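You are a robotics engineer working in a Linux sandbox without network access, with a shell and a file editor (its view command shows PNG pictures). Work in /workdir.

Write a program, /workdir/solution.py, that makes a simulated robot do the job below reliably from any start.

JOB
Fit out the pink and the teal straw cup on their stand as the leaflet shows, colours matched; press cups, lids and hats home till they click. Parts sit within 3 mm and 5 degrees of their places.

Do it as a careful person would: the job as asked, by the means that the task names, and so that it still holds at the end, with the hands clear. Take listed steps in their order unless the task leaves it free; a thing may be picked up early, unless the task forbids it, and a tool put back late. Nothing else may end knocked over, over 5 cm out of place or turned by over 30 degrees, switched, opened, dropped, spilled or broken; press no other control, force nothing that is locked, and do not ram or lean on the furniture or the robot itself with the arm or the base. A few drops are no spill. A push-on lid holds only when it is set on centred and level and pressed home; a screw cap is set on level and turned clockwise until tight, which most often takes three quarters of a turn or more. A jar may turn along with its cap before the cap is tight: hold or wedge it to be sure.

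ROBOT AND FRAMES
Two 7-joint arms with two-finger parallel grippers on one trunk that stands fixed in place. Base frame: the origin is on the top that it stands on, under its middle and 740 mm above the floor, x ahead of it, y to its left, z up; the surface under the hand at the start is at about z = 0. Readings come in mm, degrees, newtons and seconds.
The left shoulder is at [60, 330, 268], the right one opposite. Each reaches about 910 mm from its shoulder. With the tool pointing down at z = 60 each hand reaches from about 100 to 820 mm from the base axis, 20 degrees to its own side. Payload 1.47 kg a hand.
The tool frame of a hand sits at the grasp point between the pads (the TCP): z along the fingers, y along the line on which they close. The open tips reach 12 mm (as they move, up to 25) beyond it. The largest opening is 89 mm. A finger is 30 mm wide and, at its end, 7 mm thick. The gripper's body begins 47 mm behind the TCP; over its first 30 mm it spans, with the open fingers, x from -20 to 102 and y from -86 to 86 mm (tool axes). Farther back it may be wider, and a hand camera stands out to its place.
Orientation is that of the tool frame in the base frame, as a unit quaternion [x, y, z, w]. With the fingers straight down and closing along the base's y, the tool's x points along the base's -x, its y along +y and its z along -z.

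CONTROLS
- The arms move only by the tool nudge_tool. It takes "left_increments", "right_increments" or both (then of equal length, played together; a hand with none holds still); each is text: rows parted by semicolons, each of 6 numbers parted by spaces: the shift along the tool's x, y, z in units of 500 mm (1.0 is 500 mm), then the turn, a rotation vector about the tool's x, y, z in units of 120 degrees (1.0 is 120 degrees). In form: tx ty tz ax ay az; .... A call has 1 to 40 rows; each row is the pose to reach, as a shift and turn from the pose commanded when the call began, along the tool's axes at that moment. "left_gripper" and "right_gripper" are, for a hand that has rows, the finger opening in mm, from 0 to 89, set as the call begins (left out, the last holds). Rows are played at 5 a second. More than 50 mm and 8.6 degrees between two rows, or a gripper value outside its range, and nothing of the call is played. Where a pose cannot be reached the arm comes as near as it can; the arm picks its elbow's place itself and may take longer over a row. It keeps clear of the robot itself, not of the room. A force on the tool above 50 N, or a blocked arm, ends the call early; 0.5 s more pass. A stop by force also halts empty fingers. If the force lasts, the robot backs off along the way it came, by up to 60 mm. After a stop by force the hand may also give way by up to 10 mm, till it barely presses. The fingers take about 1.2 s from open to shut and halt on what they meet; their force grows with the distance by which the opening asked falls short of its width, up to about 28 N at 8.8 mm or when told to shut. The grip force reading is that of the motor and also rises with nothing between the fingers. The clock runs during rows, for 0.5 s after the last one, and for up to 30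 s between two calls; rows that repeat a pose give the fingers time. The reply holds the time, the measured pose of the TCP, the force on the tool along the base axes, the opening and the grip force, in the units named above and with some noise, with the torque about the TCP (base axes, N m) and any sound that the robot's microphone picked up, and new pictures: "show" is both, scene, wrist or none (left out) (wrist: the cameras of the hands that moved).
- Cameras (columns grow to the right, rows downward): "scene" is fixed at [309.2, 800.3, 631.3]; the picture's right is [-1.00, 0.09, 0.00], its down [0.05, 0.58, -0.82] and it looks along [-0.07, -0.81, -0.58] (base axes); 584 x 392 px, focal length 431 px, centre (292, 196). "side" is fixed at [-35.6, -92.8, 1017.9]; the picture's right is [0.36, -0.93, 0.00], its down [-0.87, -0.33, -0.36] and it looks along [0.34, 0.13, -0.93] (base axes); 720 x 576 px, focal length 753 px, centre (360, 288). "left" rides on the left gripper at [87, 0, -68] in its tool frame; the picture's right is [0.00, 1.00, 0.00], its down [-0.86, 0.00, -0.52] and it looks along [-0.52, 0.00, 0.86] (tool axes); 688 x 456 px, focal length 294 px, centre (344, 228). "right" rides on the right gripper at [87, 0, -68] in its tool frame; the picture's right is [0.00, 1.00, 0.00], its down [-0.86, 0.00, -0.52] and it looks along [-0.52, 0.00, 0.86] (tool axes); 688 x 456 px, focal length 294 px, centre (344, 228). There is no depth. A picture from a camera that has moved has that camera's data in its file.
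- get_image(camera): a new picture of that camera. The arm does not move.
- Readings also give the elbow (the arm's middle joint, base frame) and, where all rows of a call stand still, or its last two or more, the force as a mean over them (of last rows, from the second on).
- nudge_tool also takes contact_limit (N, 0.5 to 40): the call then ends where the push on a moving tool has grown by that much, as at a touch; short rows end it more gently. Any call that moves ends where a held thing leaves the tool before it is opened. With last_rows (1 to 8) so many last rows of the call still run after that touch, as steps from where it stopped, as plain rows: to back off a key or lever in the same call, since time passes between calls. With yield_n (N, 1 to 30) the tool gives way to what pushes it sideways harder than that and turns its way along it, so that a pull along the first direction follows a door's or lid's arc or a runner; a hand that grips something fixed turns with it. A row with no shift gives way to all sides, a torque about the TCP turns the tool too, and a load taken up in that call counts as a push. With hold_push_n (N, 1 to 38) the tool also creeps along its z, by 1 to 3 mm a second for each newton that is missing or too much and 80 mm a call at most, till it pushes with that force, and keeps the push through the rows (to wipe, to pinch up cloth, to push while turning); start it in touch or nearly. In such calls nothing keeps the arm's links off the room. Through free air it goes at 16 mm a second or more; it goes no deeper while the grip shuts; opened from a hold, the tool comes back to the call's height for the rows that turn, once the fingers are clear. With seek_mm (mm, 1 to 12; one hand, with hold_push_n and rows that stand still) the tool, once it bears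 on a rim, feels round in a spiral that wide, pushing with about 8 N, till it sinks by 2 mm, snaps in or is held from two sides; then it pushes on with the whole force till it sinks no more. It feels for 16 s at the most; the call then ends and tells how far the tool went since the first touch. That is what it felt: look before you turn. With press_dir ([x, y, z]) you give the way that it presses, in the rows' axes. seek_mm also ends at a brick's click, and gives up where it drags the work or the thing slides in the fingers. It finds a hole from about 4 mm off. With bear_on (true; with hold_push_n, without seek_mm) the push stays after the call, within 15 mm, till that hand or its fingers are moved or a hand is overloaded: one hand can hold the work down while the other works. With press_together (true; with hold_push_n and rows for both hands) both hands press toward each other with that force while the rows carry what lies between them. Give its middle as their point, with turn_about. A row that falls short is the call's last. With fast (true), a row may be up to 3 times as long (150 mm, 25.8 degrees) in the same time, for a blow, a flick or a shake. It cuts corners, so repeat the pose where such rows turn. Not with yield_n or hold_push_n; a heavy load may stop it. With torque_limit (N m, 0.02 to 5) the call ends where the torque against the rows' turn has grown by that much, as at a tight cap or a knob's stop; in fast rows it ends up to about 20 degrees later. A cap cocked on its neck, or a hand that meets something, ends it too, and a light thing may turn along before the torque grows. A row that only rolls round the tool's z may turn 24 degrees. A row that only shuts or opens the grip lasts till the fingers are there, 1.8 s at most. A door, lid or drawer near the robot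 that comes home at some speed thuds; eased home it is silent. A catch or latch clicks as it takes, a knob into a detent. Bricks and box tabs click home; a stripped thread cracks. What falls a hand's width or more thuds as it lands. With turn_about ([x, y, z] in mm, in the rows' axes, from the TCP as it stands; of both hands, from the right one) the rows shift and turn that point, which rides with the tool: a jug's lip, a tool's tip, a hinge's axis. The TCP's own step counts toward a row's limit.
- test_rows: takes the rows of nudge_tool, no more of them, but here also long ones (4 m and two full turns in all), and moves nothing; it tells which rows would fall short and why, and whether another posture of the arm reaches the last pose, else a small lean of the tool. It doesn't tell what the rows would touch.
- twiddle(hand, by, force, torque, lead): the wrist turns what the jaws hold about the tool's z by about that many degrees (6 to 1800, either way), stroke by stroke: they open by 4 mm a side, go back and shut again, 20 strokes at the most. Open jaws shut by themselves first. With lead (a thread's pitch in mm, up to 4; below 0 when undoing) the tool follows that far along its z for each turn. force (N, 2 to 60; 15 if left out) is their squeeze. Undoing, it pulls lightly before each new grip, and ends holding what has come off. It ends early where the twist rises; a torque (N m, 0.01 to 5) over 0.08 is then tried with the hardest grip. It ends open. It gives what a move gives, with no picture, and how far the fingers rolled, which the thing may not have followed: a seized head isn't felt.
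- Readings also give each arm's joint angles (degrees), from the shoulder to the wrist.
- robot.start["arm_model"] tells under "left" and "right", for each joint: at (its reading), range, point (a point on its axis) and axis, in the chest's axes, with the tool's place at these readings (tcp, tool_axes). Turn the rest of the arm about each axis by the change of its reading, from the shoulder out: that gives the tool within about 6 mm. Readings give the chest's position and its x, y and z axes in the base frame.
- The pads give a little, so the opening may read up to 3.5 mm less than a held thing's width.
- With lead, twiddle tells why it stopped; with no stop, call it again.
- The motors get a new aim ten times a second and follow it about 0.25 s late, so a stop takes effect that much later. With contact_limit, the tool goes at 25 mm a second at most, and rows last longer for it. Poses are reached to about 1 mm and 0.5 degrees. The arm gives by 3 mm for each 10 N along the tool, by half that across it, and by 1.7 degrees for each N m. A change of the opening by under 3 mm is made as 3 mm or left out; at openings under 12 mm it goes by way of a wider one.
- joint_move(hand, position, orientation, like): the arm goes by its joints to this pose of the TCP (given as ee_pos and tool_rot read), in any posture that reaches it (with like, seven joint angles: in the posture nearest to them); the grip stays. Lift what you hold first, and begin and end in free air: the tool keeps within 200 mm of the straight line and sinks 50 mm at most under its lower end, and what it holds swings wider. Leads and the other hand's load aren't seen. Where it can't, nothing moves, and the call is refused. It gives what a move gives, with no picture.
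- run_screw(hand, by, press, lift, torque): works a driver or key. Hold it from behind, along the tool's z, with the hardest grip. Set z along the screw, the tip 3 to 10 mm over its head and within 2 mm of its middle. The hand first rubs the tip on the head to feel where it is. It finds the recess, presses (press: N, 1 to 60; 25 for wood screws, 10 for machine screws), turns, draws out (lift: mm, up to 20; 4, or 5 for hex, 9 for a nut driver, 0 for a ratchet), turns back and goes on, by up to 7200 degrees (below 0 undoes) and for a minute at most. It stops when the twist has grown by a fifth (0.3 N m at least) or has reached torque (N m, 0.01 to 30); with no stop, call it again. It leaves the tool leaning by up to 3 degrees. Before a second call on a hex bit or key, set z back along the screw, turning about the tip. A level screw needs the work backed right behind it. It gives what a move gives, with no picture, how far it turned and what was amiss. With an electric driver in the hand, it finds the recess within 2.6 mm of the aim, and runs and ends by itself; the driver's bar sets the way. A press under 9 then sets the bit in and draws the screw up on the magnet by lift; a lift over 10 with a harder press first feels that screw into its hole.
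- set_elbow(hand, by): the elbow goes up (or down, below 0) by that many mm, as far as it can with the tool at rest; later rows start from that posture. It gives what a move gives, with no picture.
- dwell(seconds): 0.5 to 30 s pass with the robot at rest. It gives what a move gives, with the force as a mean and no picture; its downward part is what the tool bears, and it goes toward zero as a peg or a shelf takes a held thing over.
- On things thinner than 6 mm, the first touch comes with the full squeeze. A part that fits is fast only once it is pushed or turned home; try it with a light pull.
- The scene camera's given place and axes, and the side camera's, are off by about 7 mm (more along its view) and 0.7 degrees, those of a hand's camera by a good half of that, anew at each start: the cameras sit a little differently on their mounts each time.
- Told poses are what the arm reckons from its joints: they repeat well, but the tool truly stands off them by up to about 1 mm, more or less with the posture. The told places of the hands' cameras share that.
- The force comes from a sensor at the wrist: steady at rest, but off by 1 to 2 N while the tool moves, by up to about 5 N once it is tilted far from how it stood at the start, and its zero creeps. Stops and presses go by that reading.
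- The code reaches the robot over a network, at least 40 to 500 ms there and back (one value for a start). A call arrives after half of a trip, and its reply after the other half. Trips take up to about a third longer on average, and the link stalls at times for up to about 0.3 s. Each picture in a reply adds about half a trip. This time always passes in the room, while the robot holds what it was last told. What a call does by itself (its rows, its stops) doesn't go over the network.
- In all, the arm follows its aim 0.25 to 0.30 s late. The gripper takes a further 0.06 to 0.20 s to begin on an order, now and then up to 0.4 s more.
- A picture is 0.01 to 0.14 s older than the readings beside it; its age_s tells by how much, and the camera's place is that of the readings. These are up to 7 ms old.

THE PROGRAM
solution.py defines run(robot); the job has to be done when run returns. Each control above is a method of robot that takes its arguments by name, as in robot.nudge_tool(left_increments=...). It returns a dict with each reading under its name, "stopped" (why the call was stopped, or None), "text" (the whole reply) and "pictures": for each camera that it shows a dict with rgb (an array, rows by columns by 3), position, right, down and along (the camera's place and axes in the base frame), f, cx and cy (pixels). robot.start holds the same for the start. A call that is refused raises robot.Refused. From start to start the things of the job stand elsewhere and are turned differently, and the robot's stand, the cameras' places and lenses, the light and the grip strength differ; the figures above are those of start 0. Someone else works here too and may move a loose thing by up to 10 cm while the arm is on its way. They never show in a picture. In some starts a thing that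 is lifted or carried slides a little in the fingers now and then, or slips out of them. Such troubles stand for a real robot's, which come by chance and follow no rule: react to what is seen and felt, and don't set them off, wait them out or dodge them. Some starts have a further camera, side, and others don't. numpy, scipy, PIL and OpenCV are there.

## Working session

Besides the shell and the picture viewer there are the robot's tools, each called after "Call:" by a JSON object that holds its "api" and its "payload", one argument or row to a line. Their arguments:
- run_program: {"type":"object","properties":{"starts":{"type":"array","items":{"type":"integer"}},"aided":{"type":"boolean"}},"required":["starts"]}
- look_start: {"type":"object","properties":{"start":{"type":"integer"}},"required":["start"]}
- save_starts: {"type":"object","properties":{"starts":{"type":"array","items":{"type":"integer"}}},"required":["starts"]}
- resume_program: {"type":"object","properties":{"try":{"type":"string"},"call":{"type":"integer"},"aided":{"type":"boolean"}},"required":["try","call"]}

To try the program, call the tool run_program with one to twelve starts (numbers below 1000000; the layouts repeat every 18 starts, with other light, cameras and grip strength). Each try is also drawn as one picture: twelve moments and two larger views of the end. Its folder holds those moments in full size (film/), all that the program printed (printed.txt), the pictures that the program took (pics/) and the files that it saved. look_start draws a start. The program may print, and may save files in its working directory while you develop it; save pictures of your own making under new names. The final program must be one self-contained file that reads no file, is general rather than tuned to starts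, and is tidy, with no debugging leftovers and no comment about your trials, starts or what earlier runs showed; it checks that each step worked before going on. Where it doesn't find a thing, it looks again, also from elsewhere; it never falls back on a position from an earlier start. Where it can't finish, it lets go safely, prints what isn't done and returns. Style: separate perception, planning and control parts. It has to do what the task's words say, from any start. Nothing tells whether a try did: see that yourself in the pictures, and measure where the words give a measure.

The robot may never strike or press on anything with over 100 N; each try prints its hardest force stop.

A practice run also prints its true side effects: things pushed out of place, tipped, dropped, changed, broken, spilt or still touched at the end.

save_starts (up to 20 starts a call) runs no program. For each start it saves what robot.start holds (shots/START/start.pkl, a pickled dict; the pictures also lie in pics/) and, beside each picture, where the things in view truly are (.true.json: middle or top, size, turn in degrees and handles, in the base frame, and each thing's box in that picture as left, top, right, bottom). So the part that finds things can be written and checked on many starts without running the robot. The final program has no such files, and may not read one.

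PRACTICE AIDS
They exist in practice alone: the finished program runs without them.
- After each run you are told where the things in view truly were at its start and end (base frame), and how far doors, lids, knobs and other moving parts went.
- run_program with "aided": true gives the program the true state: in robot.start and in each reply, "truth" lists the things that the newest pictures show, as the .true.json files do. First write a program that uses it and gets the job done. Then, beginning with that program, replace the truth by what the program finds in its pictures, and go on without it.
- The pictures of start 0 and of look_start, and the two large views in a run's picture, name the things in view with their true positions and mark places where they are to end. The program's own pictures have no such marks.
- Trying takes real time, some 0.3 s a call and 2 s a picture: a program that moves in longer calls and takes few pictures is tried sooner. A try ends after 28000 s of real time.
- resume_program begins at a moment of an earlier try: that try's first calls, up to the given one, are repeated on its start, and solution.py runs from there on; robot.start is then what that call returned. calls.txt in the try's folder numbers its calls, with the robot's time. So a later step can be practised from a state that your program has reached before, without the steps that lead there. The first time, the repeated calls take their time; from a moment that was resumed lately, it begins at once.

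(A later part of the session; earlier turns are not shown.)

```bash
cd /workdir; cat src/45_search.py src/47_tracking.py
```

```text
# =====================================================================================
# Perception: finding things
# =====================================================================================

LEAST_SUPPORT = 0.28


def ramp(values, zero, one):
    return np.clip((values - zero) / (one - zero), 0, 1)


def material_maps(view):
    """For each material, how surely each pixel shows it."""
    rgb = view.rgb
    light, pale = rgb.mean(2), rgb.min(2)
    tint = rgb @ TINT / (light + 15)
    neutral = ramp((rgb.max(2) - pale) / (light + 15), 0.32, 0.18)
    ground = cv2.morphologyEx(pale, cv2.MORPH_OPEN, np.ones((19, 19), np.uint8))
    return {PINK: ramp(tint, 0.12, 0.28), TEAL: ramp(tint, -0.1, -0.24),
            WHITE: neutral * ramp((pale - ground) / (ground + 20), 0.12, 0.3),
            WOOD: ramp((rgb[..., 0] - rgb[..., 2]) / (light + 15), 0.25, 0.42)
            * ramp(np.abs(tint), 0.2, 0.1),
            STEEL: neutral * ramp(light / np.median(light), 0.75, 0.55)}


def covered(view, solids, grow=2):
    """The pixels that these solids, each given with its pose, cover."""
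    mask = np.zeros(view.size[::-1], np.uint8)
    for solid, pose in solids:
        pixels, depth = view.project(apply(pose, solid.skin))
        for band in range(len(pixels) - 1):
            corners = pixels[band:band + 2][depth[band:band + 2] > 20]
            if len(corners) > 2:
                cv2.fillConvexPoly(mask, cv2.convexHull(np.round(corners).astype(np.int32)), 1)
    return cv2.dilate(mask, np.ones((2 * grow + 1,) * 2, np.uint8)) > 0


def robot_mask(view):
    mask = np.zeros(view.size[::-1], np.uint8)
    pixels, depth = view.project(view.screens[:, :3])
    radii = (view.screens[:, 3] + 2.5) * view.focal / depth
    for pixel, radius in zip(pixels[depth > 20], radii[depth > 20]):
        cv2.circle(mask, np.round(pixel).astype(int), int(radius * 1.15), 1, -1)
    return mask > 0


class Hull:
    """For cells of the room over the table, how well the views agree on a material there.
    What the known things cover in a picture counts neither for nor against."""

    CELL = np.array([2.5, 2.5, 4.0])

    def __init__(self, views, known, low=(90, -640), high=(640, 680)):
        self.views, self.known = views, known
        self.low = np.array([*low, 2.0])
        self.counts = np.ceil((np.array([*high, 176.0]) - self.low) / self.CELL).astype(int)
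        self.maps = [material_maps(view) for view in views]
        self.volumes = {}

    def volume(self, materials):
        """Indexed by z, y and x."""
        if materials not in self.volumes:
            sums = np.zeros((*self.counts[::-1], 2), np.float32)
            solids = [(solid, thing.pose) for thing in self.known for solid in thing.shape.solids
                      if not (thing.name == 'board' or thing.name == 'stand'
                              and solid.materials[0] == WHITE and materials != (WHITE,))]
            for view, maps in zip(self.views, self.maps):
                clear = ~(robot_mask(view) | covered(view, solids))
                layers = np.dstack([np.max([maps[each] for each in materials], 0) * clear, clear])
                for level, sheet in enumerate(sums):
                    sheet += self.laid_out(view, layers.astype(np.float32), level)
            share = sums[..., 0] / (sums[..., 1] + 1e-3)
            self.volumes[materials] = share ** 2 * ramp(sums[..., 1], -0.6, min(len(self.views), 2.5))
        return self.volumes[materials]

    def laid_out(self, view, image, level):
        camera = view.camera
        plane = np.array([X * self.CELL[0], Y * self.CELL[1],
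                          self.low + Z * level * self.CELL[2] - camera[:3, 3]]).T
        lens = np.array([[view.focal, 0, view.centre[0]], [0, view.focal, view.centre[1]], Z])
        mapping = lens @ camera[:3, :3].T @ plane
        sheet = cv2.warpPerspective(image, mapping, self.counts[:2],
                                    flags=cv2.INTER_LINEAR | cv2.WARP_INVERSE_MAP)
        depth = mapping[2, 0] * np.arange(self.counts[0]) + mapping[2, 2]
        return sheet * (depth + mapping[2, 1] * np.arange(self.counts[1])[:, None] > 40)[..., None]

    def match(self, template, pose, stride):
        """The best places for a template that stands at this pose over the origin: scores, poses."""
        steps = np.array([1, self.counts[0], self.counts[0] * self.counts[1]])
        cells = [np.round((apply(pose, points) - Z * self.low[2]) / self.CELL).astype(int)
                 for _, _, points in template]
        for part in cells:
            part[:, 2] = np.clip(part[:, 2], 0, self.counts[2] - 1)
        volume = self.volume(template[0][0])
        places = []
        for x, y, z in cells[0][:3]:
            rows, columns = np.nonzero(volume[z] > 0.1)
            places.append((columns - x) // stride * stride + (rows - y) // stride * stride * steps[1])
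        places = np.unique(np.concatenate(places))
        scores = sum(weight * self.volume(materials).take(places[:, None] + part @ steps,
                                                          mode='clip').mean(1)
                     for (materials, weight, _), part in zip(template, cells))
        found = []
        spots = np.c_[places % steps[1], places // steps[1], 0 * places] * self.CELL + self.low * [1, 1, 0]
        while len(found) < 3 and len(places) and scores.max() > 0.08:
            best = scores.argmax()
            found.append((scores[best], moved(pose, spots[best])))
            scores[np.linalg.norm(spots - spots[best], axis=1) < 15] = 0
        return found


@lru_cache(maxsize=None)
def template_of(kind, tilt, colour):
    """Sets of points in and beside a thing at rest: (materials, weight, points) for each."""
    shape, lean = kind.shape, turn(X, tilt)
    random = np.random.default_rng(0)
    near = shape.edges.point[random.integers(len(shape.edges.point), size=15000)]
    points = np.vstack([random.uniform(shape.low - 8, shape.high + 8, (15000, 3)),
                        near + random.normal(0, 3, near.shape)])
    points = points[np.sort(np.unique(np.floor(points / 1.5), axis=0, return_index=True)[1])]
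    points = random.permutation(points)
    distances = shape.distance(points)
    inside, beside = points[distances < -0.3], points[(distances > 3) & (distances < 7)]
    shadow = cKDTree(apply(lean, points[distances < 0])[:, :2])
    standing = apply(lean, beside)
    beside = beside[(shadow.query(standing[:, :2])[0] > 3.5)
                    & (standing[:, 2] > np.median(apply(lean, inside)[:, 2]) - 3)][:60]
    made = shape.edges.materials[cKDTree(shape.edges.point).query(inside)[1], 0]
    if kind.name == 'stand':
        within = points[(distances > 3) & (np.hypot(np.abs(points[:, 0]) - SEAT_OFFSETS[TEAL], points[:, 1]) < 26)
                        & (np.abs(points[:, 2] - 21) < 4)]
        return ([((each,), 0.5, inside[made == each][:40]) for each in (PINK, TEAL)]
                + [((PINK, TEAL), -1.0, within[:40])])
    if kind.name == 'board':
        rim = inside[(np.abs(inside[:, :2]).max(1) > 108) & (inside[:, 2] < BOARD_TOP)]
        outside = random.uniform(-140, 140, (600, 3)) * [1, 1, 0] + Z * BOARD_TOP
        return [((WOOD,), 1.0, rim[:70]),
                ((WOOD,), -1.0, outside[np.abs(outside).max(1) > 128][:70])]
    if kind.name == 'charm':
        return [((WHITE,), 1.0, inside[:60]), ((WHITE,), -0.7, beside)]
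    if kind.name == 'cup' and tilt == 0:
        mouth = points[(np.hypot(*points.T[:2]) < 22) & (np.abs(points[:, 2] - 112) < 4)]
        around = points[(np.abs(np.hypot(*points.T[:2]) - 30) < 2) & (points[:, 2] > 108)]
        return [((colour,), 0.4, mouth[:30] * [0.5, 0.5, 1] - Z * random.uniform(25, 70, (30, 1))),
                ((STEEL, WHITE), 1.0, mouth[:50]), ((STEEL, WHITE), -0.7, around[:50])]
    if kind.name == 'cup':
        return [((colour,), 1.0, inside[inside[:, 2] < 95][:80] * [0.85, 0.85, 1]),
                ((colour,), -0.7, beside), ((colour,), -0.3, inside[inside[:, 2] > 100][:20])]
    if kind.name == 'hat':
        return [((colour,), 0.6, inside[(made == PAINT) & (inside[:, 2] > 8)][:40]),
                ((colour, WHITE, STEEL), 0.5, inside[:50]), ((WHITE,), 0.6, inside[made == WHITE][:40]),
                ((colour, WHITE), -1.0, beside)]
    return [((colour,), 1.0, inside[made == PAINT][:70]), ((colour,), -1.0, beside)]


def rest_poses(kind, tilt, height):
    """The poses over the origin at which a thing rests with this tilt."""
    lean = turn(X, tilt)
    points = apply(lean, kind.shape.edges.point)
    middle = (points.min(0) + points.max(0)) / 2
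    period = 360 if tilt % 180 else kind.period
    step = np.clip(np.degrees(5.0 / np.abs(points - middle)[:, :2].max()), 3, 20)
    count = max(1, int(np.ceil(period / step)))
    return (turn(Z, np.arange(count) * period / count)
            @ shift(-middle[0], -middle[1], height - points[:, 2].min()) @ lean)


def views_of(point, views, count):
    """The nearest views that show a point."""
    showing = [view for view in views if view.inside(view.project(point[None])[0], 10)[0]]
    return sorted(showing, key=lambda view: np.linalg.norm(view.camera[:3, 3] - point))[:count]


def likely_poses(kind, colour, hull, tilt, height, count):
    """The poses at one kind of rest that agree best with the hull, unlike one another."""
    template = template_of(kind, tilt, colour)
    stride = 2 if kind.name in ('board', 'cup') else 1
    matches = sorted((match for pose in rest_poses(kind, tilt, height)
                      for match in hull.match(template, pose, stride)), key=lambda match: -match[0])
    chosen, middle = [], [kind.shape.middle]
    for score, pose in matches:
        alike = sum(np.linalg.norm(apply(other, middle) - apply(pose, middle)) < 15
                    and degrees_between(other[:3, 2], pose[:3, 2]) < 30 for other in chosen)
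        if alike < (3 if kind.name == 'charm' else 1) and score > 0.5 * matches[0][0]:
            chosen.append(pose)
        if len(chosen) == count:
            break
    return chosen


def reversals(thing):
    """If a part lies on its side, the motion that turns its coloured body end for end."""
    edges = thing.shape.edges
    heights = edges.point[np.isin(edges.materials, (PAINT, GLITTER)).any(1), 2]
    if abs(thing.pose[2, 2]) > 0.2 or not len(heights):
        return []
    centre = apply(thing.pose, [Z * (heights.min() + heights.max()) / 2])[0]
    return [shift(*centre) @ turn(Z, 180) @ shift(*-centre)]


def candidates(kind, colour, hull):
    """Things of a kind whose edges the pictures bear out: a list of (merit, thing)."""
    offers = []
    for tilt, height in kind.rests:
        for pose in likely_poses(kind, colour, hull, tilt, height, 9 if kind.name == 'charm' else 3):
            thing = Thing(kind.name, kind.shape, pose, colour)
            views = views_of(thing.middle, hull.views, 5)
            if not views:
                continue
            lean = 1 if (kind.name, tilt) == ('straw', 0) else 5
            found = fit_widely(belief(thing, 4, 2, lean, 10, pivot=kind.shape.middle),
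                               reversals(thing), views, hull.known)
            if found.support > LEAST_SUPPORT and found.count > 25:
                upside_down = 0.85 if tilt == 180 else 1.0
                offers.append((upside_down * found.support * (found.count / len(views)) ** 0.3, thing))
    return offers


def recognise(wanted, hull):
    """Finds things, given as (name, colour), that might be taken for one another."""
    offers = [(merit, want, thing) for want in set(wanted)
              for merit, thing in candidates(KINDS[want[0]], want[1], hull)]
    found, wanted = [], list(wanted)
    for _, want, thing in sorted(offers, key=lambda offer: -offer[0]):
        if want in wanted and not any(
                overlap(thing, other) for other in found + hull.known):
            found.append(thing)
            wanted.remove(want)
    return found


def overlap(first, second):
    """Whether two things run too far into each other for both to be where they seem."""
    depths = second.distance(apply(first.pose, first.shape.surface(4.0)))
    same_place = np.linalg.norm(first.middle - second.middle) < 14
    return np.mean(depths < -3) > 0.15 or same_place or (
        second.name not in ('board', 'stand') and np.mean(depths < 1.5) > 0.3)


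def find_leaflet(views):
    """The leaflet is the leaning sheet whose outline has the pale side within."""
    pale = [np.where(robot_mask(view), np.nan, np.log(view.rgb.min(2) + 10)) for view in views]

    def brighter_within(poses, points, inward):
        steps = []
        for view, image in zip(views, pale):
            outside, inside = (cv2.remap(image, view.project(apply(poses, points + side * inward))[0]
                                         .astype(np.float32), None, cv2.INTER_LINEAR,
                                         borderValue=np.nan) for side in (-4.0, 3.0))
            paper = inside > np.nanmedian(image) - 0.1
            steps.append(np.clip(inside - outside, -0.1, 0.2 * paper))
        return (np.nansum(steps, 0) / (np.isfinite(steps).sum(0) + 0.5)).sum(1)

    foot = np.linspace((0, -205, 0), (0, 205, 0), 24)
    sides = [np.linspace((10, y, 0), (290, y, 0), 16) for y in (-210, 210)]
    poses = np.array([shift(x, y) @ lean for lean in turn(Z, np.arange(-24, 25)) @ turn(Y, -LEAFLET_LEAN)
                      for x in range(390, 620, 3) for y in range(-300, 301, 100)])
    poses = poses[np.argsort(-brighter_within(poses, foot, X))[:60]]
    poses = np.vstack([poses @ shift(y=aside) for aside in range(-90, 91, 4)])
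    scores = (brighter_within(poses, foot, X) + brighter_within(poses, sides[0], Y)
              + brighter_within(poses, sides[1], -Y))
    leaflet = Thing('leaflet', LEAFLET, poses[scores.argmax()])
    return leaflet if scores.max() > 2.5 else None


def calibrate_on_fingers(view):
    """Finds where a hand's camera sits from how it sees that hand's open fingers."""
    own = copy(view)
    own.screens = view.screens[:0]
    tips = Thing('fingers', OPEN_FINGER_TIPS, view.tool)
    contour = contour_of(tips, own, [tips])
    offsets = np.array(list(product(np.arange(-12, 12.1, 1.2), np.arange(-12, 12.1, 1.2),
                                    range(-15, 22, 3))))
    points = apply(view.tool, contour.points) - (offsets @ view.camera[:3, :3].T)[:, None]
    pixels = view.project(points)[0].astype(np.float32)
    light = np.minimum(cv2.GaussianBlur(view.rgb.max(2), (0, 0), 1.5), 100)
    outside, inside = (cv2.remap(light, pixels + side * contour.across.astype(np.float32), None,
                                 cv2.INTER_LINEAR, borderMode=cv2.BORDER_REPLICATE)
                       for side in (-3, 3))
    view.lens.error = view.lens.error @ shift(*offsets[(outside - inside).mean(1).argmax()])
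    held_fast = replace(belief(tips, 0.05, 0.1, 0.05, 0.05), views=[own])
    fit([held_fast], [], (), (5, 4, 3, 2, 2), [view.lens])
    return held_fast


def calibrate(things, views, finger_beliefs):
    """Fits the things and the lenses together. Stand and boards lie flat on the table."""
    beliefs = [belief(thing, 3, 1.5, 1 if thing.name == 'straw' else 4, 5) for thing in things]
    for each, thing in zip(beliefs, things):
        each.views = views_of(thing.middle, views, 8)
        if thing.name in ('stand', 'board'):
            each.pose = shift(*thing.pose[:2, 3]) @ turn(Z, heading(thing.pose))
            each.firmness = belief(thing, 5, 0.4, 0.05, 3).firmness
    fit(beliefs + finger_beliefs, views, (), (7, 5, 3.5, 2.5, 1.5, 1.5),
        list(dict.fromkeys(view.lens for view in views)))


def seat_board(board, things):
    """Gives a board the model of its side, turned so that its straw and charm are on their holders."""
    def misfit(option):
        holders = apply(option.pose, [solid.centre for solid in option.shape.solids[2:]])
        return sum(min([60.0] + [np.linalg.norm((thing.middle - holder)[:2])
                                 for thing in things if thing.name == name])
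                   for name, holder in zip(('straw', 'charm'), holders)) + abs(heading(option.pose)) / 20

    options = [Thing('board', shape, board.pose @ quarter, colour)
               for colour, shape in BOARDS.items() for quarter in turn(Z, np.arange(4) * 90)]
    return min(options, key=misfit)


def seat_straw(straw, boards):
    """A straw is hard to place from above; one that stands by a holder stands in it."""
    for board in boards:
        holder = board.pose @ shift(*board.shape.solids[2].centre[:2], BOARD_TOP)
        if np.linalg.norm(straw.middle - apply(holder, [STRAW.middle])[0]) < 20:
            straw.pose = holder


SEARCH_ROUNDS = [('board',), ('cup', 'handles', 'boot', 'lid'), ('straw', 'hat', 'charm')]


def find_parts(wanted, views, known):
    """Looks for the wanted (name, colour) pairs, the large things first."""
    found = []
    for names in SEARCH_ROUNDS:
        in_round = [want for want in wanted if want[0] in names]
        if in_round:
            found += recognise(in_round, Hull(views, known + found))
    return found


def find_stand(views, known):
    """Each view is tried alone, since the lenses are not yet known well enough to pair them."""
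    offers = [offer for view in views
              for offer in candidates(KINDS['stand'], None, Hull([view], known))]
    return max(offers, key=lambda offer: offer[0])[1] if offers else None


# =====================================================================================
# Perception: keeping track of things
# =====================================================================================

FIRM_SUPPORT, GOOD_SUPPORT = 0.3, 0.42
STRAW_PIVOT = Z * 110   # Where a fitted straw passes through the lid.


def steady(thing):
    """A thing that seems to rest nearly on an end or on its side does so exactly."""
    axis = thing.pose[:3, 2]
    for rest in (Z, -Z, unit(axis * [1, 1, 0])):
        if thing.name != 'straw' and degrees_between(axis, rest) < 3:
            thing.pose = aligned(thing.pose, rest, thing.shape.middle)


def resting_belief(thing):
    if thing.name in ('stand', 'board'):
        return belief(thing, 3, 0.3, 0.05, 2)
    upright = abs(thing.pose[2, 2]) > 0.999
    yaw = 0.1 if upright and not KINDS[thing.name].period else 6
    return belief(thing, 3, 0.3 if upright else 0.8, 0.15 if upright else 2, yaw,
                  pivot=thing.shape.middle)


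def still_there(thing, views, things, least=FIRM_SUPPORT):
    """Whether the views show a thing about where it was, None if they cannot tell.
    If they show it well, its pose is brought up to date."""
    views = views_of(thing.middle, views, 3)
    if not views:
        return None
    others, trial = [each for each in things if each is not thing], replace(thing)
    found = fit_widely(resting_belief(trial), reversals(trial), views, others)
    if found.refutes(GOOD_SUPPORT):
        trial = replace(thing)
        found = fit_widely(resting_belief(trial), ring_of(5), views, others)
    note('still', thing, trial, found)  #DEV
    if found.count < ENOUGH_EDGES:
        return None
    if found.support > FIRM_SUPPORT:
        thing.pose = trial.pose
    return not found.refutes(least)


def pad_contact(grip, pinch):
    """The point of a held part that lies between the middles of the pads."""
    middle = apply(inverse(grip), [(0, 0, tip_depth(pinch.width) - 12)])[0]
    return np.array([pinch.x, 0, np.clip(middle[2], pinch.bottom, pinch.top)])


def held_belief(part, tool, pinch):
    """The pads fix a held part across themselves; along them it may have slid and turned."""
    return belief(part, (2, 0.5), 2, (0.7, 3), 0.7, tool[:3, :3], pad_contact(part.grip, pinch),
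                  spin=3 if KINDS[part.name].period else 0)


def follow_slide(part, tool, pinch, views, things):
    """Finds a held part in the fingers, also if it has slid there; its fit."""
    others, trial = [each for each in things if each is not part], replace(part)
    pivot = tool @ shift(*apply(part.grip, [pad_contact(part.grip, pinch)])[0])
    lean = min(11, 400 / part.shape.reach)
    for leans in ((0,), (-lean, lean), lean * np.array([-4, -3, -2, 0, 2, 3, 4])):
        motions = [pivot @ shift(aside, 0, deeper) @ turn(Y, degrees) @ inverse(pivot)
                   for aside, deeper, degrees in product((-6, 0, 6), (-6, 0, 6, 12), leans)]
        found = fit_widely(held_belief(trial, tool, pinch), motions, views, others)
        if found.support > 0.55:
            break
    note('held', _tw(part.pose, trial.pose), found, _true(trial))  #DEV
    if found.support > FIRM_SUPPORT:
        part.pose, part.grip = trial.pose, inverse(tool) @ trial.pose
    return found


def stack_beliefs(stack):
    """Beliefs in the things that carry the next part. stack maps names to the stand and to the
    parts fitted on one of its seats."""
    beliefs = [belief(stack['stand'], 1.5, 0.3, 0.05, 1)]
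    column = [stack[name] for name in ('boot', 'cup', 'lid') if name in stack]
    if column:
        beliefs.append(replace(belief(column[0], 1.5, 0.3, 0.1, 0.1), riders=column[1:]))
    if 'straw' in stack:
        upright = replace(stack['straw'], pose=aligned(stack['straw'].pose, Z, STRAW_PIVOT))
        beliefs.append(replace(belief(upright, 0.6, 0.3, 1.0, 0.1, pivot=STRAW_PIVOT),
                               thing=stack['straw']))
    return beliefs


def follow_stack(stack, views, things):
    """Finds the fitted parts again, which have some play, and aligns the views with them."""
    square_up(stack)
    for expected in stack_beliefs(stack)[1:]:
        fit_widely(expected, ring_of(2.2), views, things)
    fit(stack_beliefs(stack), views, things, keep_shifts=True)


def see_together(part, tool, pinch, stack, views, things):
    """Finds a held part and the stack under it; whether the views bear both out."""
    follow_stack(stack, views, things)
    follow_slide(part, tool, pinch, views, things)
    before = part.pose  #DEV
    fits = fit([held_belief(part, tool, pinch), *stack_beliefs(stack)], views, things, (3, 2, 1.5))
    note_lineup(part, before, stack, fits)  #DEV
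    part.grip = inverse(tool) @ part.pose
    return not any(each.refutes(0.25) for each in fits)


def square_up(stack):
    """Puts the fitted parts at the heights, and on the axes, that their fits allow."""
    stand = stack['stand']
    stand.pose = shift(*stand.pose[:2, 3]) @ turn(Z, heading(stand.pose))
    for name, part in stack.items():
        kind = KINDS[name]
        if name in ('cup', 'lid'):
            part.pose = moved(part.pose, stack[kind.mate].pose[:3, 3] - part.pose[:3, 3])
        if name == 'straw':
            part.pose = moved(part.pose, stack['lid'].middle - apply(part.pose, [STRAW_PIVOT])[0])
        elif name != 'hat':
            part.pose = aligned(part.pose, Z)
        if kind.mate:
            part.pose = moved(part.pose, Z * (STAND_TOP + kind.seat - part.pose[2, 3]))
```

```bash
cd /workdir; cat src/50_planning.py src/55_grasps.py
```

```text
# =====================================================================================
# Planning
# =====================================================================================

SWIVELS = (0, 30, 60, -30)
DETOURS = np.array([(0, 0, 50), (0, 0, 110), (0, 0, 180), (-70, 0, 10), (-70, 0, 60), (80, 0, 60)])
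JOINT_WEIGHTS = np.array([1.0, 1.0, 0.8, 0.8, 0.5, 0.5, 0.3])


class NoWay(Exception):
    """No safe motion was found for what was asked."""


@dataclass
class Way:
    """A posture up in free air, and the tool pose straight under it."""
    posture: np.ndarray
    tool: np.ndarray


def laden_spheres(opening, load=None):
    """Spheres round a hand and what it holds, in the tool frame."""
    spheres = hand_spheres(opening)
    spheres[-len(PALM_SPHERES):, 3] += 4
    if load is None:
        return spheres
    points = apply(load.grip, load.shape.surface(6.0))
    return np.vstack([spheres, np.c_[points, np.zeros(len(points))]])


def lowest(tools, spheres):
    return (apply(tools, spheres[:, :3])[..., 2] - spheres[:, 3]).min(-1)


def camera_tool(eye, target, roll):
    """The tool pose that puts the hand's camera at the eye, looking at the target."""
    along = unit(np.subtract(target, eye))
    right = np.cross(along, Z) if along[2] > -0.9 else -Y + along * along[1]
    right = unit(right)
    camera = pose_of(np.array([right, np.cross(along, right), along]).T, eye)
    return camera @ turn(Z, roll) @ inverse(CAMERA_MOUNT)


class Planner:
    """Finds postures and routes that keep one arm, its hand and its load clear."""

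    def __init__(self, world, arm, other):
        self.world, self.arm, self.other = world, arm, other
        self.random = np.random.default_rng(0)

    def hand_gaps(self, tools, spheres, skip=()):
        """The least distance from spheres in the tool frame to the things, for each tool pose."""
        return self.world.gaps(apply(tools, spheres[:, :3]), spheres[:, 3], skip).min(-1)

    def arm_gaps(self, postures):
        """The least distance from the arm to the things, the room and the rest of the robot."""
        chain = self.arm.chain
        links = chain.links(postures)
        centres, radii = chain.sphere_centres(links), chain.spheres[:, 3]
        free = chain.owners >= 1
        gaps = self.world.gaps(centres[:, free], radii[free]).min(1)
        centres = np.hstack([centres, apply(links[:, 7] @ chain.rest_tool, COARSE_HAND[:, :3])])
        radii = np.r_[radii, COARSE_HAND[:, 3]]
        owners = np.r_[chain.owners, np.full(len(COARSE_HAND), 7)]

        def least(moving, others, other_radii):
            apart = centres[:, moving, None] - others[..., None, :, :]
            apart = np.sqrt(np.einsum('...i,...i', apart, apart))
            return (apart - radii[moving, None] - other_radii).min((1, 2))

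        fixed = np.vstack([MAST_SPHERES, self.other.room()])
        trunk, forearm = owners <= 3, owners == 4
        return np.min([gaps, least(owners >= 3, fixed[:, :3], fixed[:, 3]) - 10,
                       least(owners >= 6, centres[:, trunk], radii[trunk]),
                       least(owners >= 7, centres[:, forearm], radii[forearm])], axis=0)

    def postures(self, tools, near=None):
        """The best posture for each tool pose, and its cost, infinite where there is none."""
        near = self.arm.posture if near is None else near
        options, valid = self.arm.chain.solutions(tools, SWIVELS)
        costs = np.full(valid.shape, np.inf)
        if valid.any():
            found = options[valid]
            gaps = self.arm_gaps(found)
            room = np.degrees(self.arm.chain.joint_room(found))
            straight_wrist = np.exp(-(np.degrees(found[:, 5]) / 16) ** 2)
            cost = (6 * np.exp(-gaps / 15) + 6 * np.exp(-room / 8) + 3 * straight_wrist
                    + 0.3 * np.abs(found - near) @ JOINT_WEIGHTS + 0.4 * np.abs(found[:, 4]))
            costs[valid] = np.where(gaps > 12, cost, np.inf)
        rows, best = np.arange(len(tools)), costs.argmin(1)
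        return options[rows, best], costs[rows, best]

    def glide(self, posture, *tools):
        """The posture after straight tool moves through these poses, or None if unsafe."""
        chain, passed = self.arm.chain, [posture]
        for goal in tools:
            for tool in line_between(chain.tool(passed[-1])[0], goal, 25.0):
                reached, miss = chain.solve(passed[-1][None], tool[None], 6)
                if miss[0] > 0.5 or np.abs(reached[0] - passed[-1]).max() > np.radians(22):
                    return None
                passed.append(reached[0])
        passed = np.array(passed)
        if chain.joint_room(passed).min() < np.radians(3) or self.arm_gaps(passed).min() < 6:
            return None
        return passed[-1]

    def above(self, tool, spheres):
        """The pose over this one at which the hand may travel."""
        rise = max(0.0, self.world.safe_height + 25 - lowest(tool, spheres))
        return moved(tool, Z * rise)

    def way_down(self, posture, tools, spheres):
        """The way from the travelling height to the first of these tool poses, or None.
        The posture is that at the last of them."""
        posture = self.glide(posture, *tools[-2::-1])
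        if posture is None:
            return None
        rise = self.above(tools[0], spheres)[2, 3] - tools[0][2, 3]
        steps = moved(tools[0], np.outer(np.linspace(0, rise, 9), Z))
        gaps = self.hand_gaps(steps, spheres)
        if gaps.min() < min(gaps[0] - 1, 8):
            return None
        posture = self.glide(posture, steps[-1])
        return None if posture is None else Way(posture, tools[0])

    def viewpoints(self, tools, costs):
        """Yields ways to the best of these tool poses for taking a picture."""
        spheres = laden_spheres(self.arm.opening, self.arm.load)
        costs = np.where(self.hand_gaps(tools, spheres) > 20, costs, np.inf)
        order = np.argsort(costs)[:np.isfinite(costs).sum()]
        for first in range(0, min(len(order), 240), 60):
            batch = order[first:first + 60]
            postures, efforts = self.postures(tools[batch])
            totals = efforts + costs[batch] + 0.4 * np.abs(postures - self.arm.posture) @ JOINT_WEIGHTS
            for best in np.argsort(totals)[:min(6, np.isfinite(totals).sum())]:
                way = self.way_down(postures[best], [tools[batch[best]]], spheres)
                if way is not None:
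                    yield way

    def overhead(self, eye, target):
        rolls = np.arange(-60, 61, 15)
        nearby = [(0, 0, 0), (-25, 0, 0), (25, 0, 0), (0, -30, 0), (0, 30, 0), (0, 0, 40)]
        tools = np.vstack([camera_tool(np.add(eye, off), target, 180 + rolls) for off in nearby])
        return self.viewpoints(tools, np.add.outer(np.linalg.norm(nearby, axis=1) / 15,
                                                  np.abs(rolls) / 50).ravel())

    def sidelong(self, target, other_eye, skip):
        """Ways to look at a point from the side, unlike the view from the other eye."""
        azimuths, rises, distances = np.array(list(product(
            np.radians(np.arange(0, 360, 15)), np.radians([22, 34, 48]), (200, 245, 300)))).T
        ways = np.c_[np.cos(rises) * np.cos(azimuths), np.cos(rises) * np.sin(azimuths),
                     np.sin(rises)]
        sights = target + ways[:, None] * np.arange(45, 200, 12)[:, None]
        robot = self.other.spheres()
        gaps = np.minimum(self.world.gaps(sights, skip=skip).min(1),
                          (np.linalg.norm(sights[:, :, None] - robot[:, :3], axis=-1)
                           - robot[:, 3]).min((1, 2)))
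        costs = 6 * np.exp(-np.maximum(gaps, -10) / 10) + (distances - 200) / 50 + rises
        other_way = unit(other_eye - target)
        costs += 3 * (ways @ other_way) ** 4 + 3 * (unit(ways[:, :2]) @ unit(other_way[:2])) ** 4
        costs += 1.5 * (1 - ways[:, 1] * np.sign(self.arm.chain.points[0, 1]))
        rolls = np.array([0, 180, 135, 225, 90, 270])
        tools = np.vstack([camera_tool(target + way * distance, target, rolls)
                           for way, distance in zip(ways, distances)])
        return self.viewpoints(tools, np.add.outer(costs, [0, 0, 0.3, 0.3, 0.5, 0.5]).ravel())

    def gaps(self, postures):
        tools = self.arm.chain.tool(postures)
        spheres = laden_spheres(self.arm.opening, self.arm.load)
        return np.min([self.arm_gaps(postures), self.hand_gaps(tools, spheres),
                       lowest(tools, spheres) - self.world.safe_height], axis=0)

    def route(self, goal):
        """Postures to pass through, by joint moves, from the present one to the goal."""
        chain, ends = self.arm.chain, np.array([self.arm.posture, goal])
        end_gaps = self.gaps(ends)
        nodes, needs = list(ends), list(np.minimum(end_gaps - 2, 20))
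        direct = np.linspace(*ends, 3)
        offered = np.vstack([chain.solve(direct, moved(chain.tool(direct), detour), 12)[0]
                             for detour in DETOURS])
        seeds, blocked, free = offered, set(), set()
        for spread in (0, 10, 18, 28, 40):
            if spread:
                first, second = seeds[self.random.integers(len(seeds), size=(2, 90))]
                offered = (first + self.random.random((90, 1)) * (second - first)
                           + np.radians(spread) * self.random.normal(size=(90, 7)))
            usable = (chain.joint_room(offered) > np.radians(4)) & (self.gaps(offered) > 20)
            nodes += list(offered[usable][:25])
            needs += [18.0] * (len(nodes) - len(needs))
            path = self.search(np.array(nodes), needs, blocked, free)
            if path is not None:
                return [stop for a, b in zip(path, path[1:]) for stop in self.split(a, b)]
        raise NoWay('no clear route')

    def search(self, nodes, needs, blocked, free):
        """The shortest clear path from node 0 to node 1; edges are checked when wanted."""
        lengths = np.linalg.norm((nodes[:, None] - nodes) * JOINT_WEIGHTS, axis=-1) + 0.25
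        for _ in range(60):
            for a, b in blocked:
                lengths[a, b] = lengths[b, a] = np.inf
            before = csgraph.dijkstra(lengths, indices=1, return_predecessors=True)[1]
            if before[0] < 0:
                return None
            path = [0]
            while path[-1] != 1:
                path.append(before[path[-1]])
            for a, b in zip(path, path[1:]):
                if (a, b) not in free and not self.edge_clear(nodes[[a, b]], needs[a], needs[b]):
                    blocked.add((a, b))
                    break
                free.add((a, b))
            else:
                return nodes[path]
        return None

    def edge_clear(self, ends, need_first, need_last):
        count = int(np.abs(ends[1] - ends[0]) @ (600, 600, 450, 450, 280, 280, 130) / 16) + 3
        travel = np.linspace(0, 1, count)
        needs = np.min([need_first + 0.6 * np.arange(count), np.full(count, 18.0),
                        need_last + 0.6 * np.arange(count)[::-1]], axis=0)
        postures = ends[0] + travel[:, None] * (ends[1] - ends[0])
        coarse = slice(2, None, 5)
        return ((self.gaps(postures[coarse]) >= needs[coarse]).all()
                and (self.gaps(postures) >= needs).all())

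    def split(self, start, end):
        """Cuts a joint move into pieces over which the tool stays near a straight line."""
        places = self.arm.chain.tool(np.linspace(start, end, 9))[:, :3, 3]
        bulge = np.linalg.norm(places - np.linspace(places[0], places[-1], 9), axis=1).max()
        sink = min(places[0, 2], places[-1, 2]) - places[:, 2].min()
        if bulge < 120 and sink < 30:
            return [end]
        middle = (start + end) / 2
        return self.split(start, middle) + self.split(middle, end)



PITCHES = (0, *(sign * pitch for pitch in (8, 15, 22, *range(30, 151, 15)) for sign in (1, -1)))
PAD_HALF_WIDTH, PAD_LENGTH = 14.5, 36.0
STAND_OFF = 45.0      # From where the hand last looks at a part to where it shuts on it.
HOVER = 18.0          # From the mouth of a fit to where a part is lined up with it.
SLACKS = (3, 7, 12)   # How far over its place a part that does not click may be let go.
RELEASE = 9.0         # How far the fingers open to let go.


@dataclass
class Grasp:
    """How to take a part. hold is the tool's pose in the part's frame."""
    cost: float
    pinch: Pinch
    hold: np.ndarray
    opening: float
    posture: np.ndarray = None
    way: Way = None


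@lru_cache(maxsize=None)
def pad_layouts(kind, pinch, pitch):
    """Tool poses, pitched from the part's axis, that lay the pads on a pinch; their costs."""
    tip, span = tip_depth(pinch.width), pinch.top - pinch.bottom
    centres = np.linspace(pinch.bottom, pinch.top, 2 * int(np.ceil(span / 13)) + 1)[1::2]
    offsets = (0, -4, 4, -8, 8, -11, 11) if pitch and not pinch.spread else (0,)
    tools = np.array([shift(z=centre) @ turn(Y, 180 + pitch) @ shift(-aside, 0, depth - tip)
                      for centre in centres for aside in offsets
                      for depth in (1, 2, 3, 4, 5.5, 7.5, 10, 14, 19)])
    lines = np.linspace(Z * pinch.bottom, Z * pinch.top, 41) + X * pinch.spread * np.array([[[-1]], [[1]]])
    x, _, z = np.moveaxis(apply(inverse(tools)[:, None], lines), -1, 0)
    within = np.minimum(PAD_HALF_WIDTH - np.abs(x), np.minimum(tip - z, z - tip + PAD_LENGTH)).min(1)
    length = (within > 0).mean(1) * span
    costs = 4 * np.maximum(1 - length / min(span, 24), 0) + 4 * np.exp(-within.max(1) / 2.5)
    if kind.name == 'cup' and pitch:
        middle = (lines[0, :, 2] * (within > 0)).sum(1) / np.maximum((within > 0).sum(1), 1)
        costs += np.abs(middle - kind.shape.middle[2]) / 20
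    usable = length > 0.4 * min(span, 24)
    return tools[usable], costs[usable] + pinch.cost


def tightness(gaps, least):
    """The cost of coming so near to something."""
    return np.where(gaps > least, 2.5 * np.exp(-np.maximum(gaps - least, 0) / 1.5), np.inf)


def awkwardness(tools):
    """A leaning tool is worse than an upright one, above all with one finger the lower."""
    return (degrees_between(tools[:, :3, 2], -Z) / 70) ** 2 + 6 * tools[:, 2, 1] ** 2


class GraspPlanner:
    """Finds how one arm can take a part and bring it to one of its goals without letting go.
    The part has to come down onto the goal from entry above it."""

    def __init__(self, planner, part, goals, entry):
        self.planner, self.part, self.goals, self.entry = planner, part, goals, entry
        self.kind = KINDS[part.name]
        self.slacks = [slack for slack in SLACKS
                       if not entry or (slack <= entry / 3 and not self.kind.purchase)]

    def best(self, shunned=()):
        """The best grasp whose ways are free, if possible unlike the shunned ones."""
        best, bound = None, np.inf
        groups = sorted(product(self.kind.pinches, PITCHES),
                        key=lambda group: group[0].cost + abs(group[1]) / 45)
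        for pinch, pitch in groups:
            if pinch.cost + abs(pitch) / 45 + 3 > bound:
                break
            for grasp in self.offers(pinch, pitch, shunned)[:5]:
                if grasp.cost < bound and self.find_way(grasp):
                    best, bound = grasp, grasp.cost
        if best is None:
            raise NoWay(f'no way to take the {self.part.name} and bring it there')
        return best

    def offers(self, pinch, pitch, shunned):
        """For each azimuth of a pinch at this pitch the best grasp, the cheapest first."""
        layouts, layout_costs = pad_layouts(self.kind, pinch, pitch)
        frames = shift(pinch.x) @ turn(Z, pinch.azimuths)
        offers, place_costs = [], None
        for frame in frames[(self.part.pose @ frames @ layouts[0])[:, 2, 2] < 0.1]:
            holds = frame @ layouts
            costs, openings = self.pick_costs(pinch, holds)
            if not np.isfinite(costs).any():
                continue
            if self.kind.period or place_costs is None:
                place_costs = self.place_costs(pinch, self.squared(holds))[0].min(0)
            costs += layout_costs + place_costs + abs(pitch) / 45
            costs += sum(4 * (np.linalg.norm(holds[0, :3, :3] - other.hold[:3, :3]) < 0.6)
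                         for other in shunned)
            best = costs.argmin()
            if np.isfinite(costs[best]):
                offers.append(Grasp(costs[best], pinch, holds[best], openings[best]))
        if offers:
            tools = self.part.pose @ np.array([offer.hold for offer in offers])
            postures, efforts = self.planner.postures(tools)
            for offer, posture, effort in zip(offers, postures, efforts + awkwardness(tools)):
                offer.posture, offer.cost = posture, offer.cost + effort
        return sorted(offers, key=lambda offer: offer.cost)

    def squared(self, holds):
        """Holds on a round part, turned about its axis till they close along its y."""
        if self.kind.period:
            return holds
        return turn(Z, np.degrees(np.arctan2(holds[..., 0, 1], holds[..., 1, 1]))) @ holds

    def own_gaps(self, holds, spheres):
        """The least distance from spheres on the tool to the part itself."""
        centres = apply(holds, spheres[:, :3])
        distances = self.part.shape.distance(centres.reshape(-1, 3)).reshape(centres.shape[:-1])
        return (distances - spheres[:, 3]).min(-1)

    def pick_costs(self, pinch, holds):
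        """For each hold the cost of reaching it where the part lies, and the opening to use."""
        tools, skip = self.part.pose @ holds, (self.part,)
        palm = np.vstack([PALM_SPHERES, (0, 0, -52, 5)])
        costs = np.where(self.own_gaps(holds, palm) > 8, 0.0, np.inf)
        costs += tightness(self.planner.hand_gaps(tools, laden_spheres(pinch.width), skip), 0.6)
        eyes = (tools @ shift(z=-STAND_OFF) @ CAMERA_MOUNT)[:, :3, 3]
        sights = np.linspace(self.part.middle, eyes, 12)[1:]
        costs += 2 * (self.planner.world.gaps(sights, skip=skip).min(0) < 1)
        usable = np.flatnonzero(np.isfinite(costs))
        options = np.full((3, len(holds)), np.inf)
        openings = np.minimum(pinch.width + np.array([18, 12, 7]), FULL_OPENING)
        for option, opening, narrowness in zip(options, openings, (0, 0.4, 1.5)):
            if len(usable):
                spheres = np.vstack([carried(shift(z=-back), laden_spheres(opening))
                                     for back in (0, STAND_OFF)])
                gaps = np.minimum(self.planner.hand_gaps(tools[usable], spheres, skip),
                                  self.own_gaps(holds[usable], spheres))
                option[usable] = narrowness + tightness(gaps, 1.5)
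        return costs + options.min(0), openings[options.argmin(0)]

    def place_costs(self, pinch, holds, least=1.0):
        """The cost of letting go at each goal with each hold, and a posture for each goal."""
        tools = self.goals[:, None] @ holds
        spheres = np.vstack([laden_spheres(pinch.width + wider) for wider in (0, RELEASE)])
        own_gaps = self.own_gaps(holds, laden_spheres(pinch.width + RELEASE))
        costs = np.inf
        for slack in (0, *self.slacks):
            gaps = self.planner.hand_gaps(moved(tools, Z * slack), spheres, (self.part,))
            costs = np.minimum(costs, 0.6 * slack + tightness(np.minimum(gaps, own_gaps), least))
            if np.isfinite(costs).all():
                break
        postures = np.zeros((len(self.goals), 7))
        usable = np.flatnonzero(np.isfinite(costs).any(1))
        if len(usable):
            samples = tools[usable, costs[usable].argmin(1)]
            postures[usable], efforts = self.planner.postures(samples)
            costs[usable] += (efforts + awkwardness(samples))[:, None]
        return costs, postures

    def deliveries(self, pinch, hold, least=1.0):
        """Yields ways down to over a goal with the part in this hold, the best first."""
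        hold = self.squared(hold)
        laden = laden_spheres(pinch.width, replace(self.part, grip=inverse(hold)))
        costs, postures = self.place_costs(pinch, hold[None], least)
        for goal in np.argsort(costs[:, 0])[:min(6, np.isfinite(costs).sum())]:
            last = self.goals[goal] @ hold
            way = self.planner.way_down(postures[goal],
                                        [moved(last, Z * (self.entry + HOVER)), last], laden)
            if way is not None:
                yield way

    def find_way(self, grasp):
        """Whether the arm can come to the part, lift it, and come down with it at a goal."""
        planner, tool = self.planner, self.part.pose @ grasp.hold
        grasp.way = planner.way_down(grasp.posture, [tool @ shift(z=-STAND_OFF), tool],
                                     laden_spheres(grasp.opening))
        if grasp.way is None:
            return False
        laden = laden_spheres(grasp.pinch.width, replace(self.part, grip=inverse(grasp.hold)))
        lift = line_between(tool, planner.above(tool, laden), 12.0)
        gaps = planner.hand_gaps(np.array([tool, *lift]), laden, (self.part,))
        return (gaps.min() > min(gaps[0], 0) - 2
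                and planner.glide(grasp.posture, lift[-1]) is not None
                and any(self.deliveries(grasp.pinch, grasp.hold)))


def turns_of(kind, pose):
    """The poses in which a part looks as it does in this one."""
    return pose @ turn(Z, np.arange(0, 360, kind.period or 15))


def place_of(kind, colour, stack):
    """Where a part belongs, going by where its mate is now."""
    stand, mate = stack['stand'].pose, stack[kind.mate].pose
    if kind.mate == 'stand':
        return stand @ shift(SEAT_OFFSETS[colour], 0, STAND_TOP + kind.seat)
    place = mate @ shift(z=kind.seat - KINDS[kind.mate].seat)
    if kind.name == 'charm':
        top = mate @ shift(z=STRAW.high[2])
        place = shift(*(top[:2, 3] + place[:2, 3]) / 2, place[2, 3])
    return place @ turn(Z, heading(stand) - heading(place))


def nearest_turn(kind, place, pose):
    """Of the poses that are as good as place, the one that is turned least from pose."""
    yaw = heading(inverse(place) @ pose)
    return place @ turn(Z, yaw - (wrapped(yaw, kind.period) if kind.period else 0))


def free_spot(world, part, side):
    """The middle of a flat and empty patch of the table or a board, on an arm's side."""
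    cell = 5.0
    x, y = np.meshgrid(np.arange(130, 520, cell), np.arange(-520, 520, cell), indexing='ij')
    heights = np.array([4, 11, 16, 22, 40, 55, 90])
    points = np.stack(np.broadcast_arrays(x[..., None], y[..., None], heights), -1)
    filled = world.gaps(points, skip=(part,)) < 2.5
    clear = ~filled[..., 1:].any(-1)
    room = cell * sum(ndimage.distance_transform_edt(np.pad(clear & level, 1))[1:-1, 1:-1]
                      for level in (filled[..., 0], ~filled[..., 0]))
    merit = (np.minimum(room, part.shape.reach + 45)
             - 0.08 * np.hypot(x - 340, y - (250 if side == 'left' else -220)))
    best = np.unravel_index(merit.argmax(), merit.shape)
    return x[best], y[best], BOARD_TOP * filled[best][0]


def resting_places(world, part, side):
    """Yields sets of poses in which a part can be put down for a while, the handiest first."""
    kind = KINDS[part.name]
    if part.name == 'handles':
        for board in world.named('board'):
            if board.colour == part.colour:
                yield board.pose @ shift(*board.shape.solids[1].centre[:2], 12) @ turn(
                    Z, np.arange(0, 360, 15))
        return
    spot = shift(*free_spot(world, part, side))
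    for tilt in {'cup': (0, 90), 'straw': (90,), 'hat': (0, 106)}.get(part.name, (0,)):
        pose = level_y(rest_poses(kind, tilt, 0.0)[0])
        yield (np.vstack([spot @ turn(Z, np.arange(0, 360, 30)) @ pose @ roll
                          for roll in turn(Z, (0, 180))])
               if tilt else turns_of(kind, spot @ pose))
```

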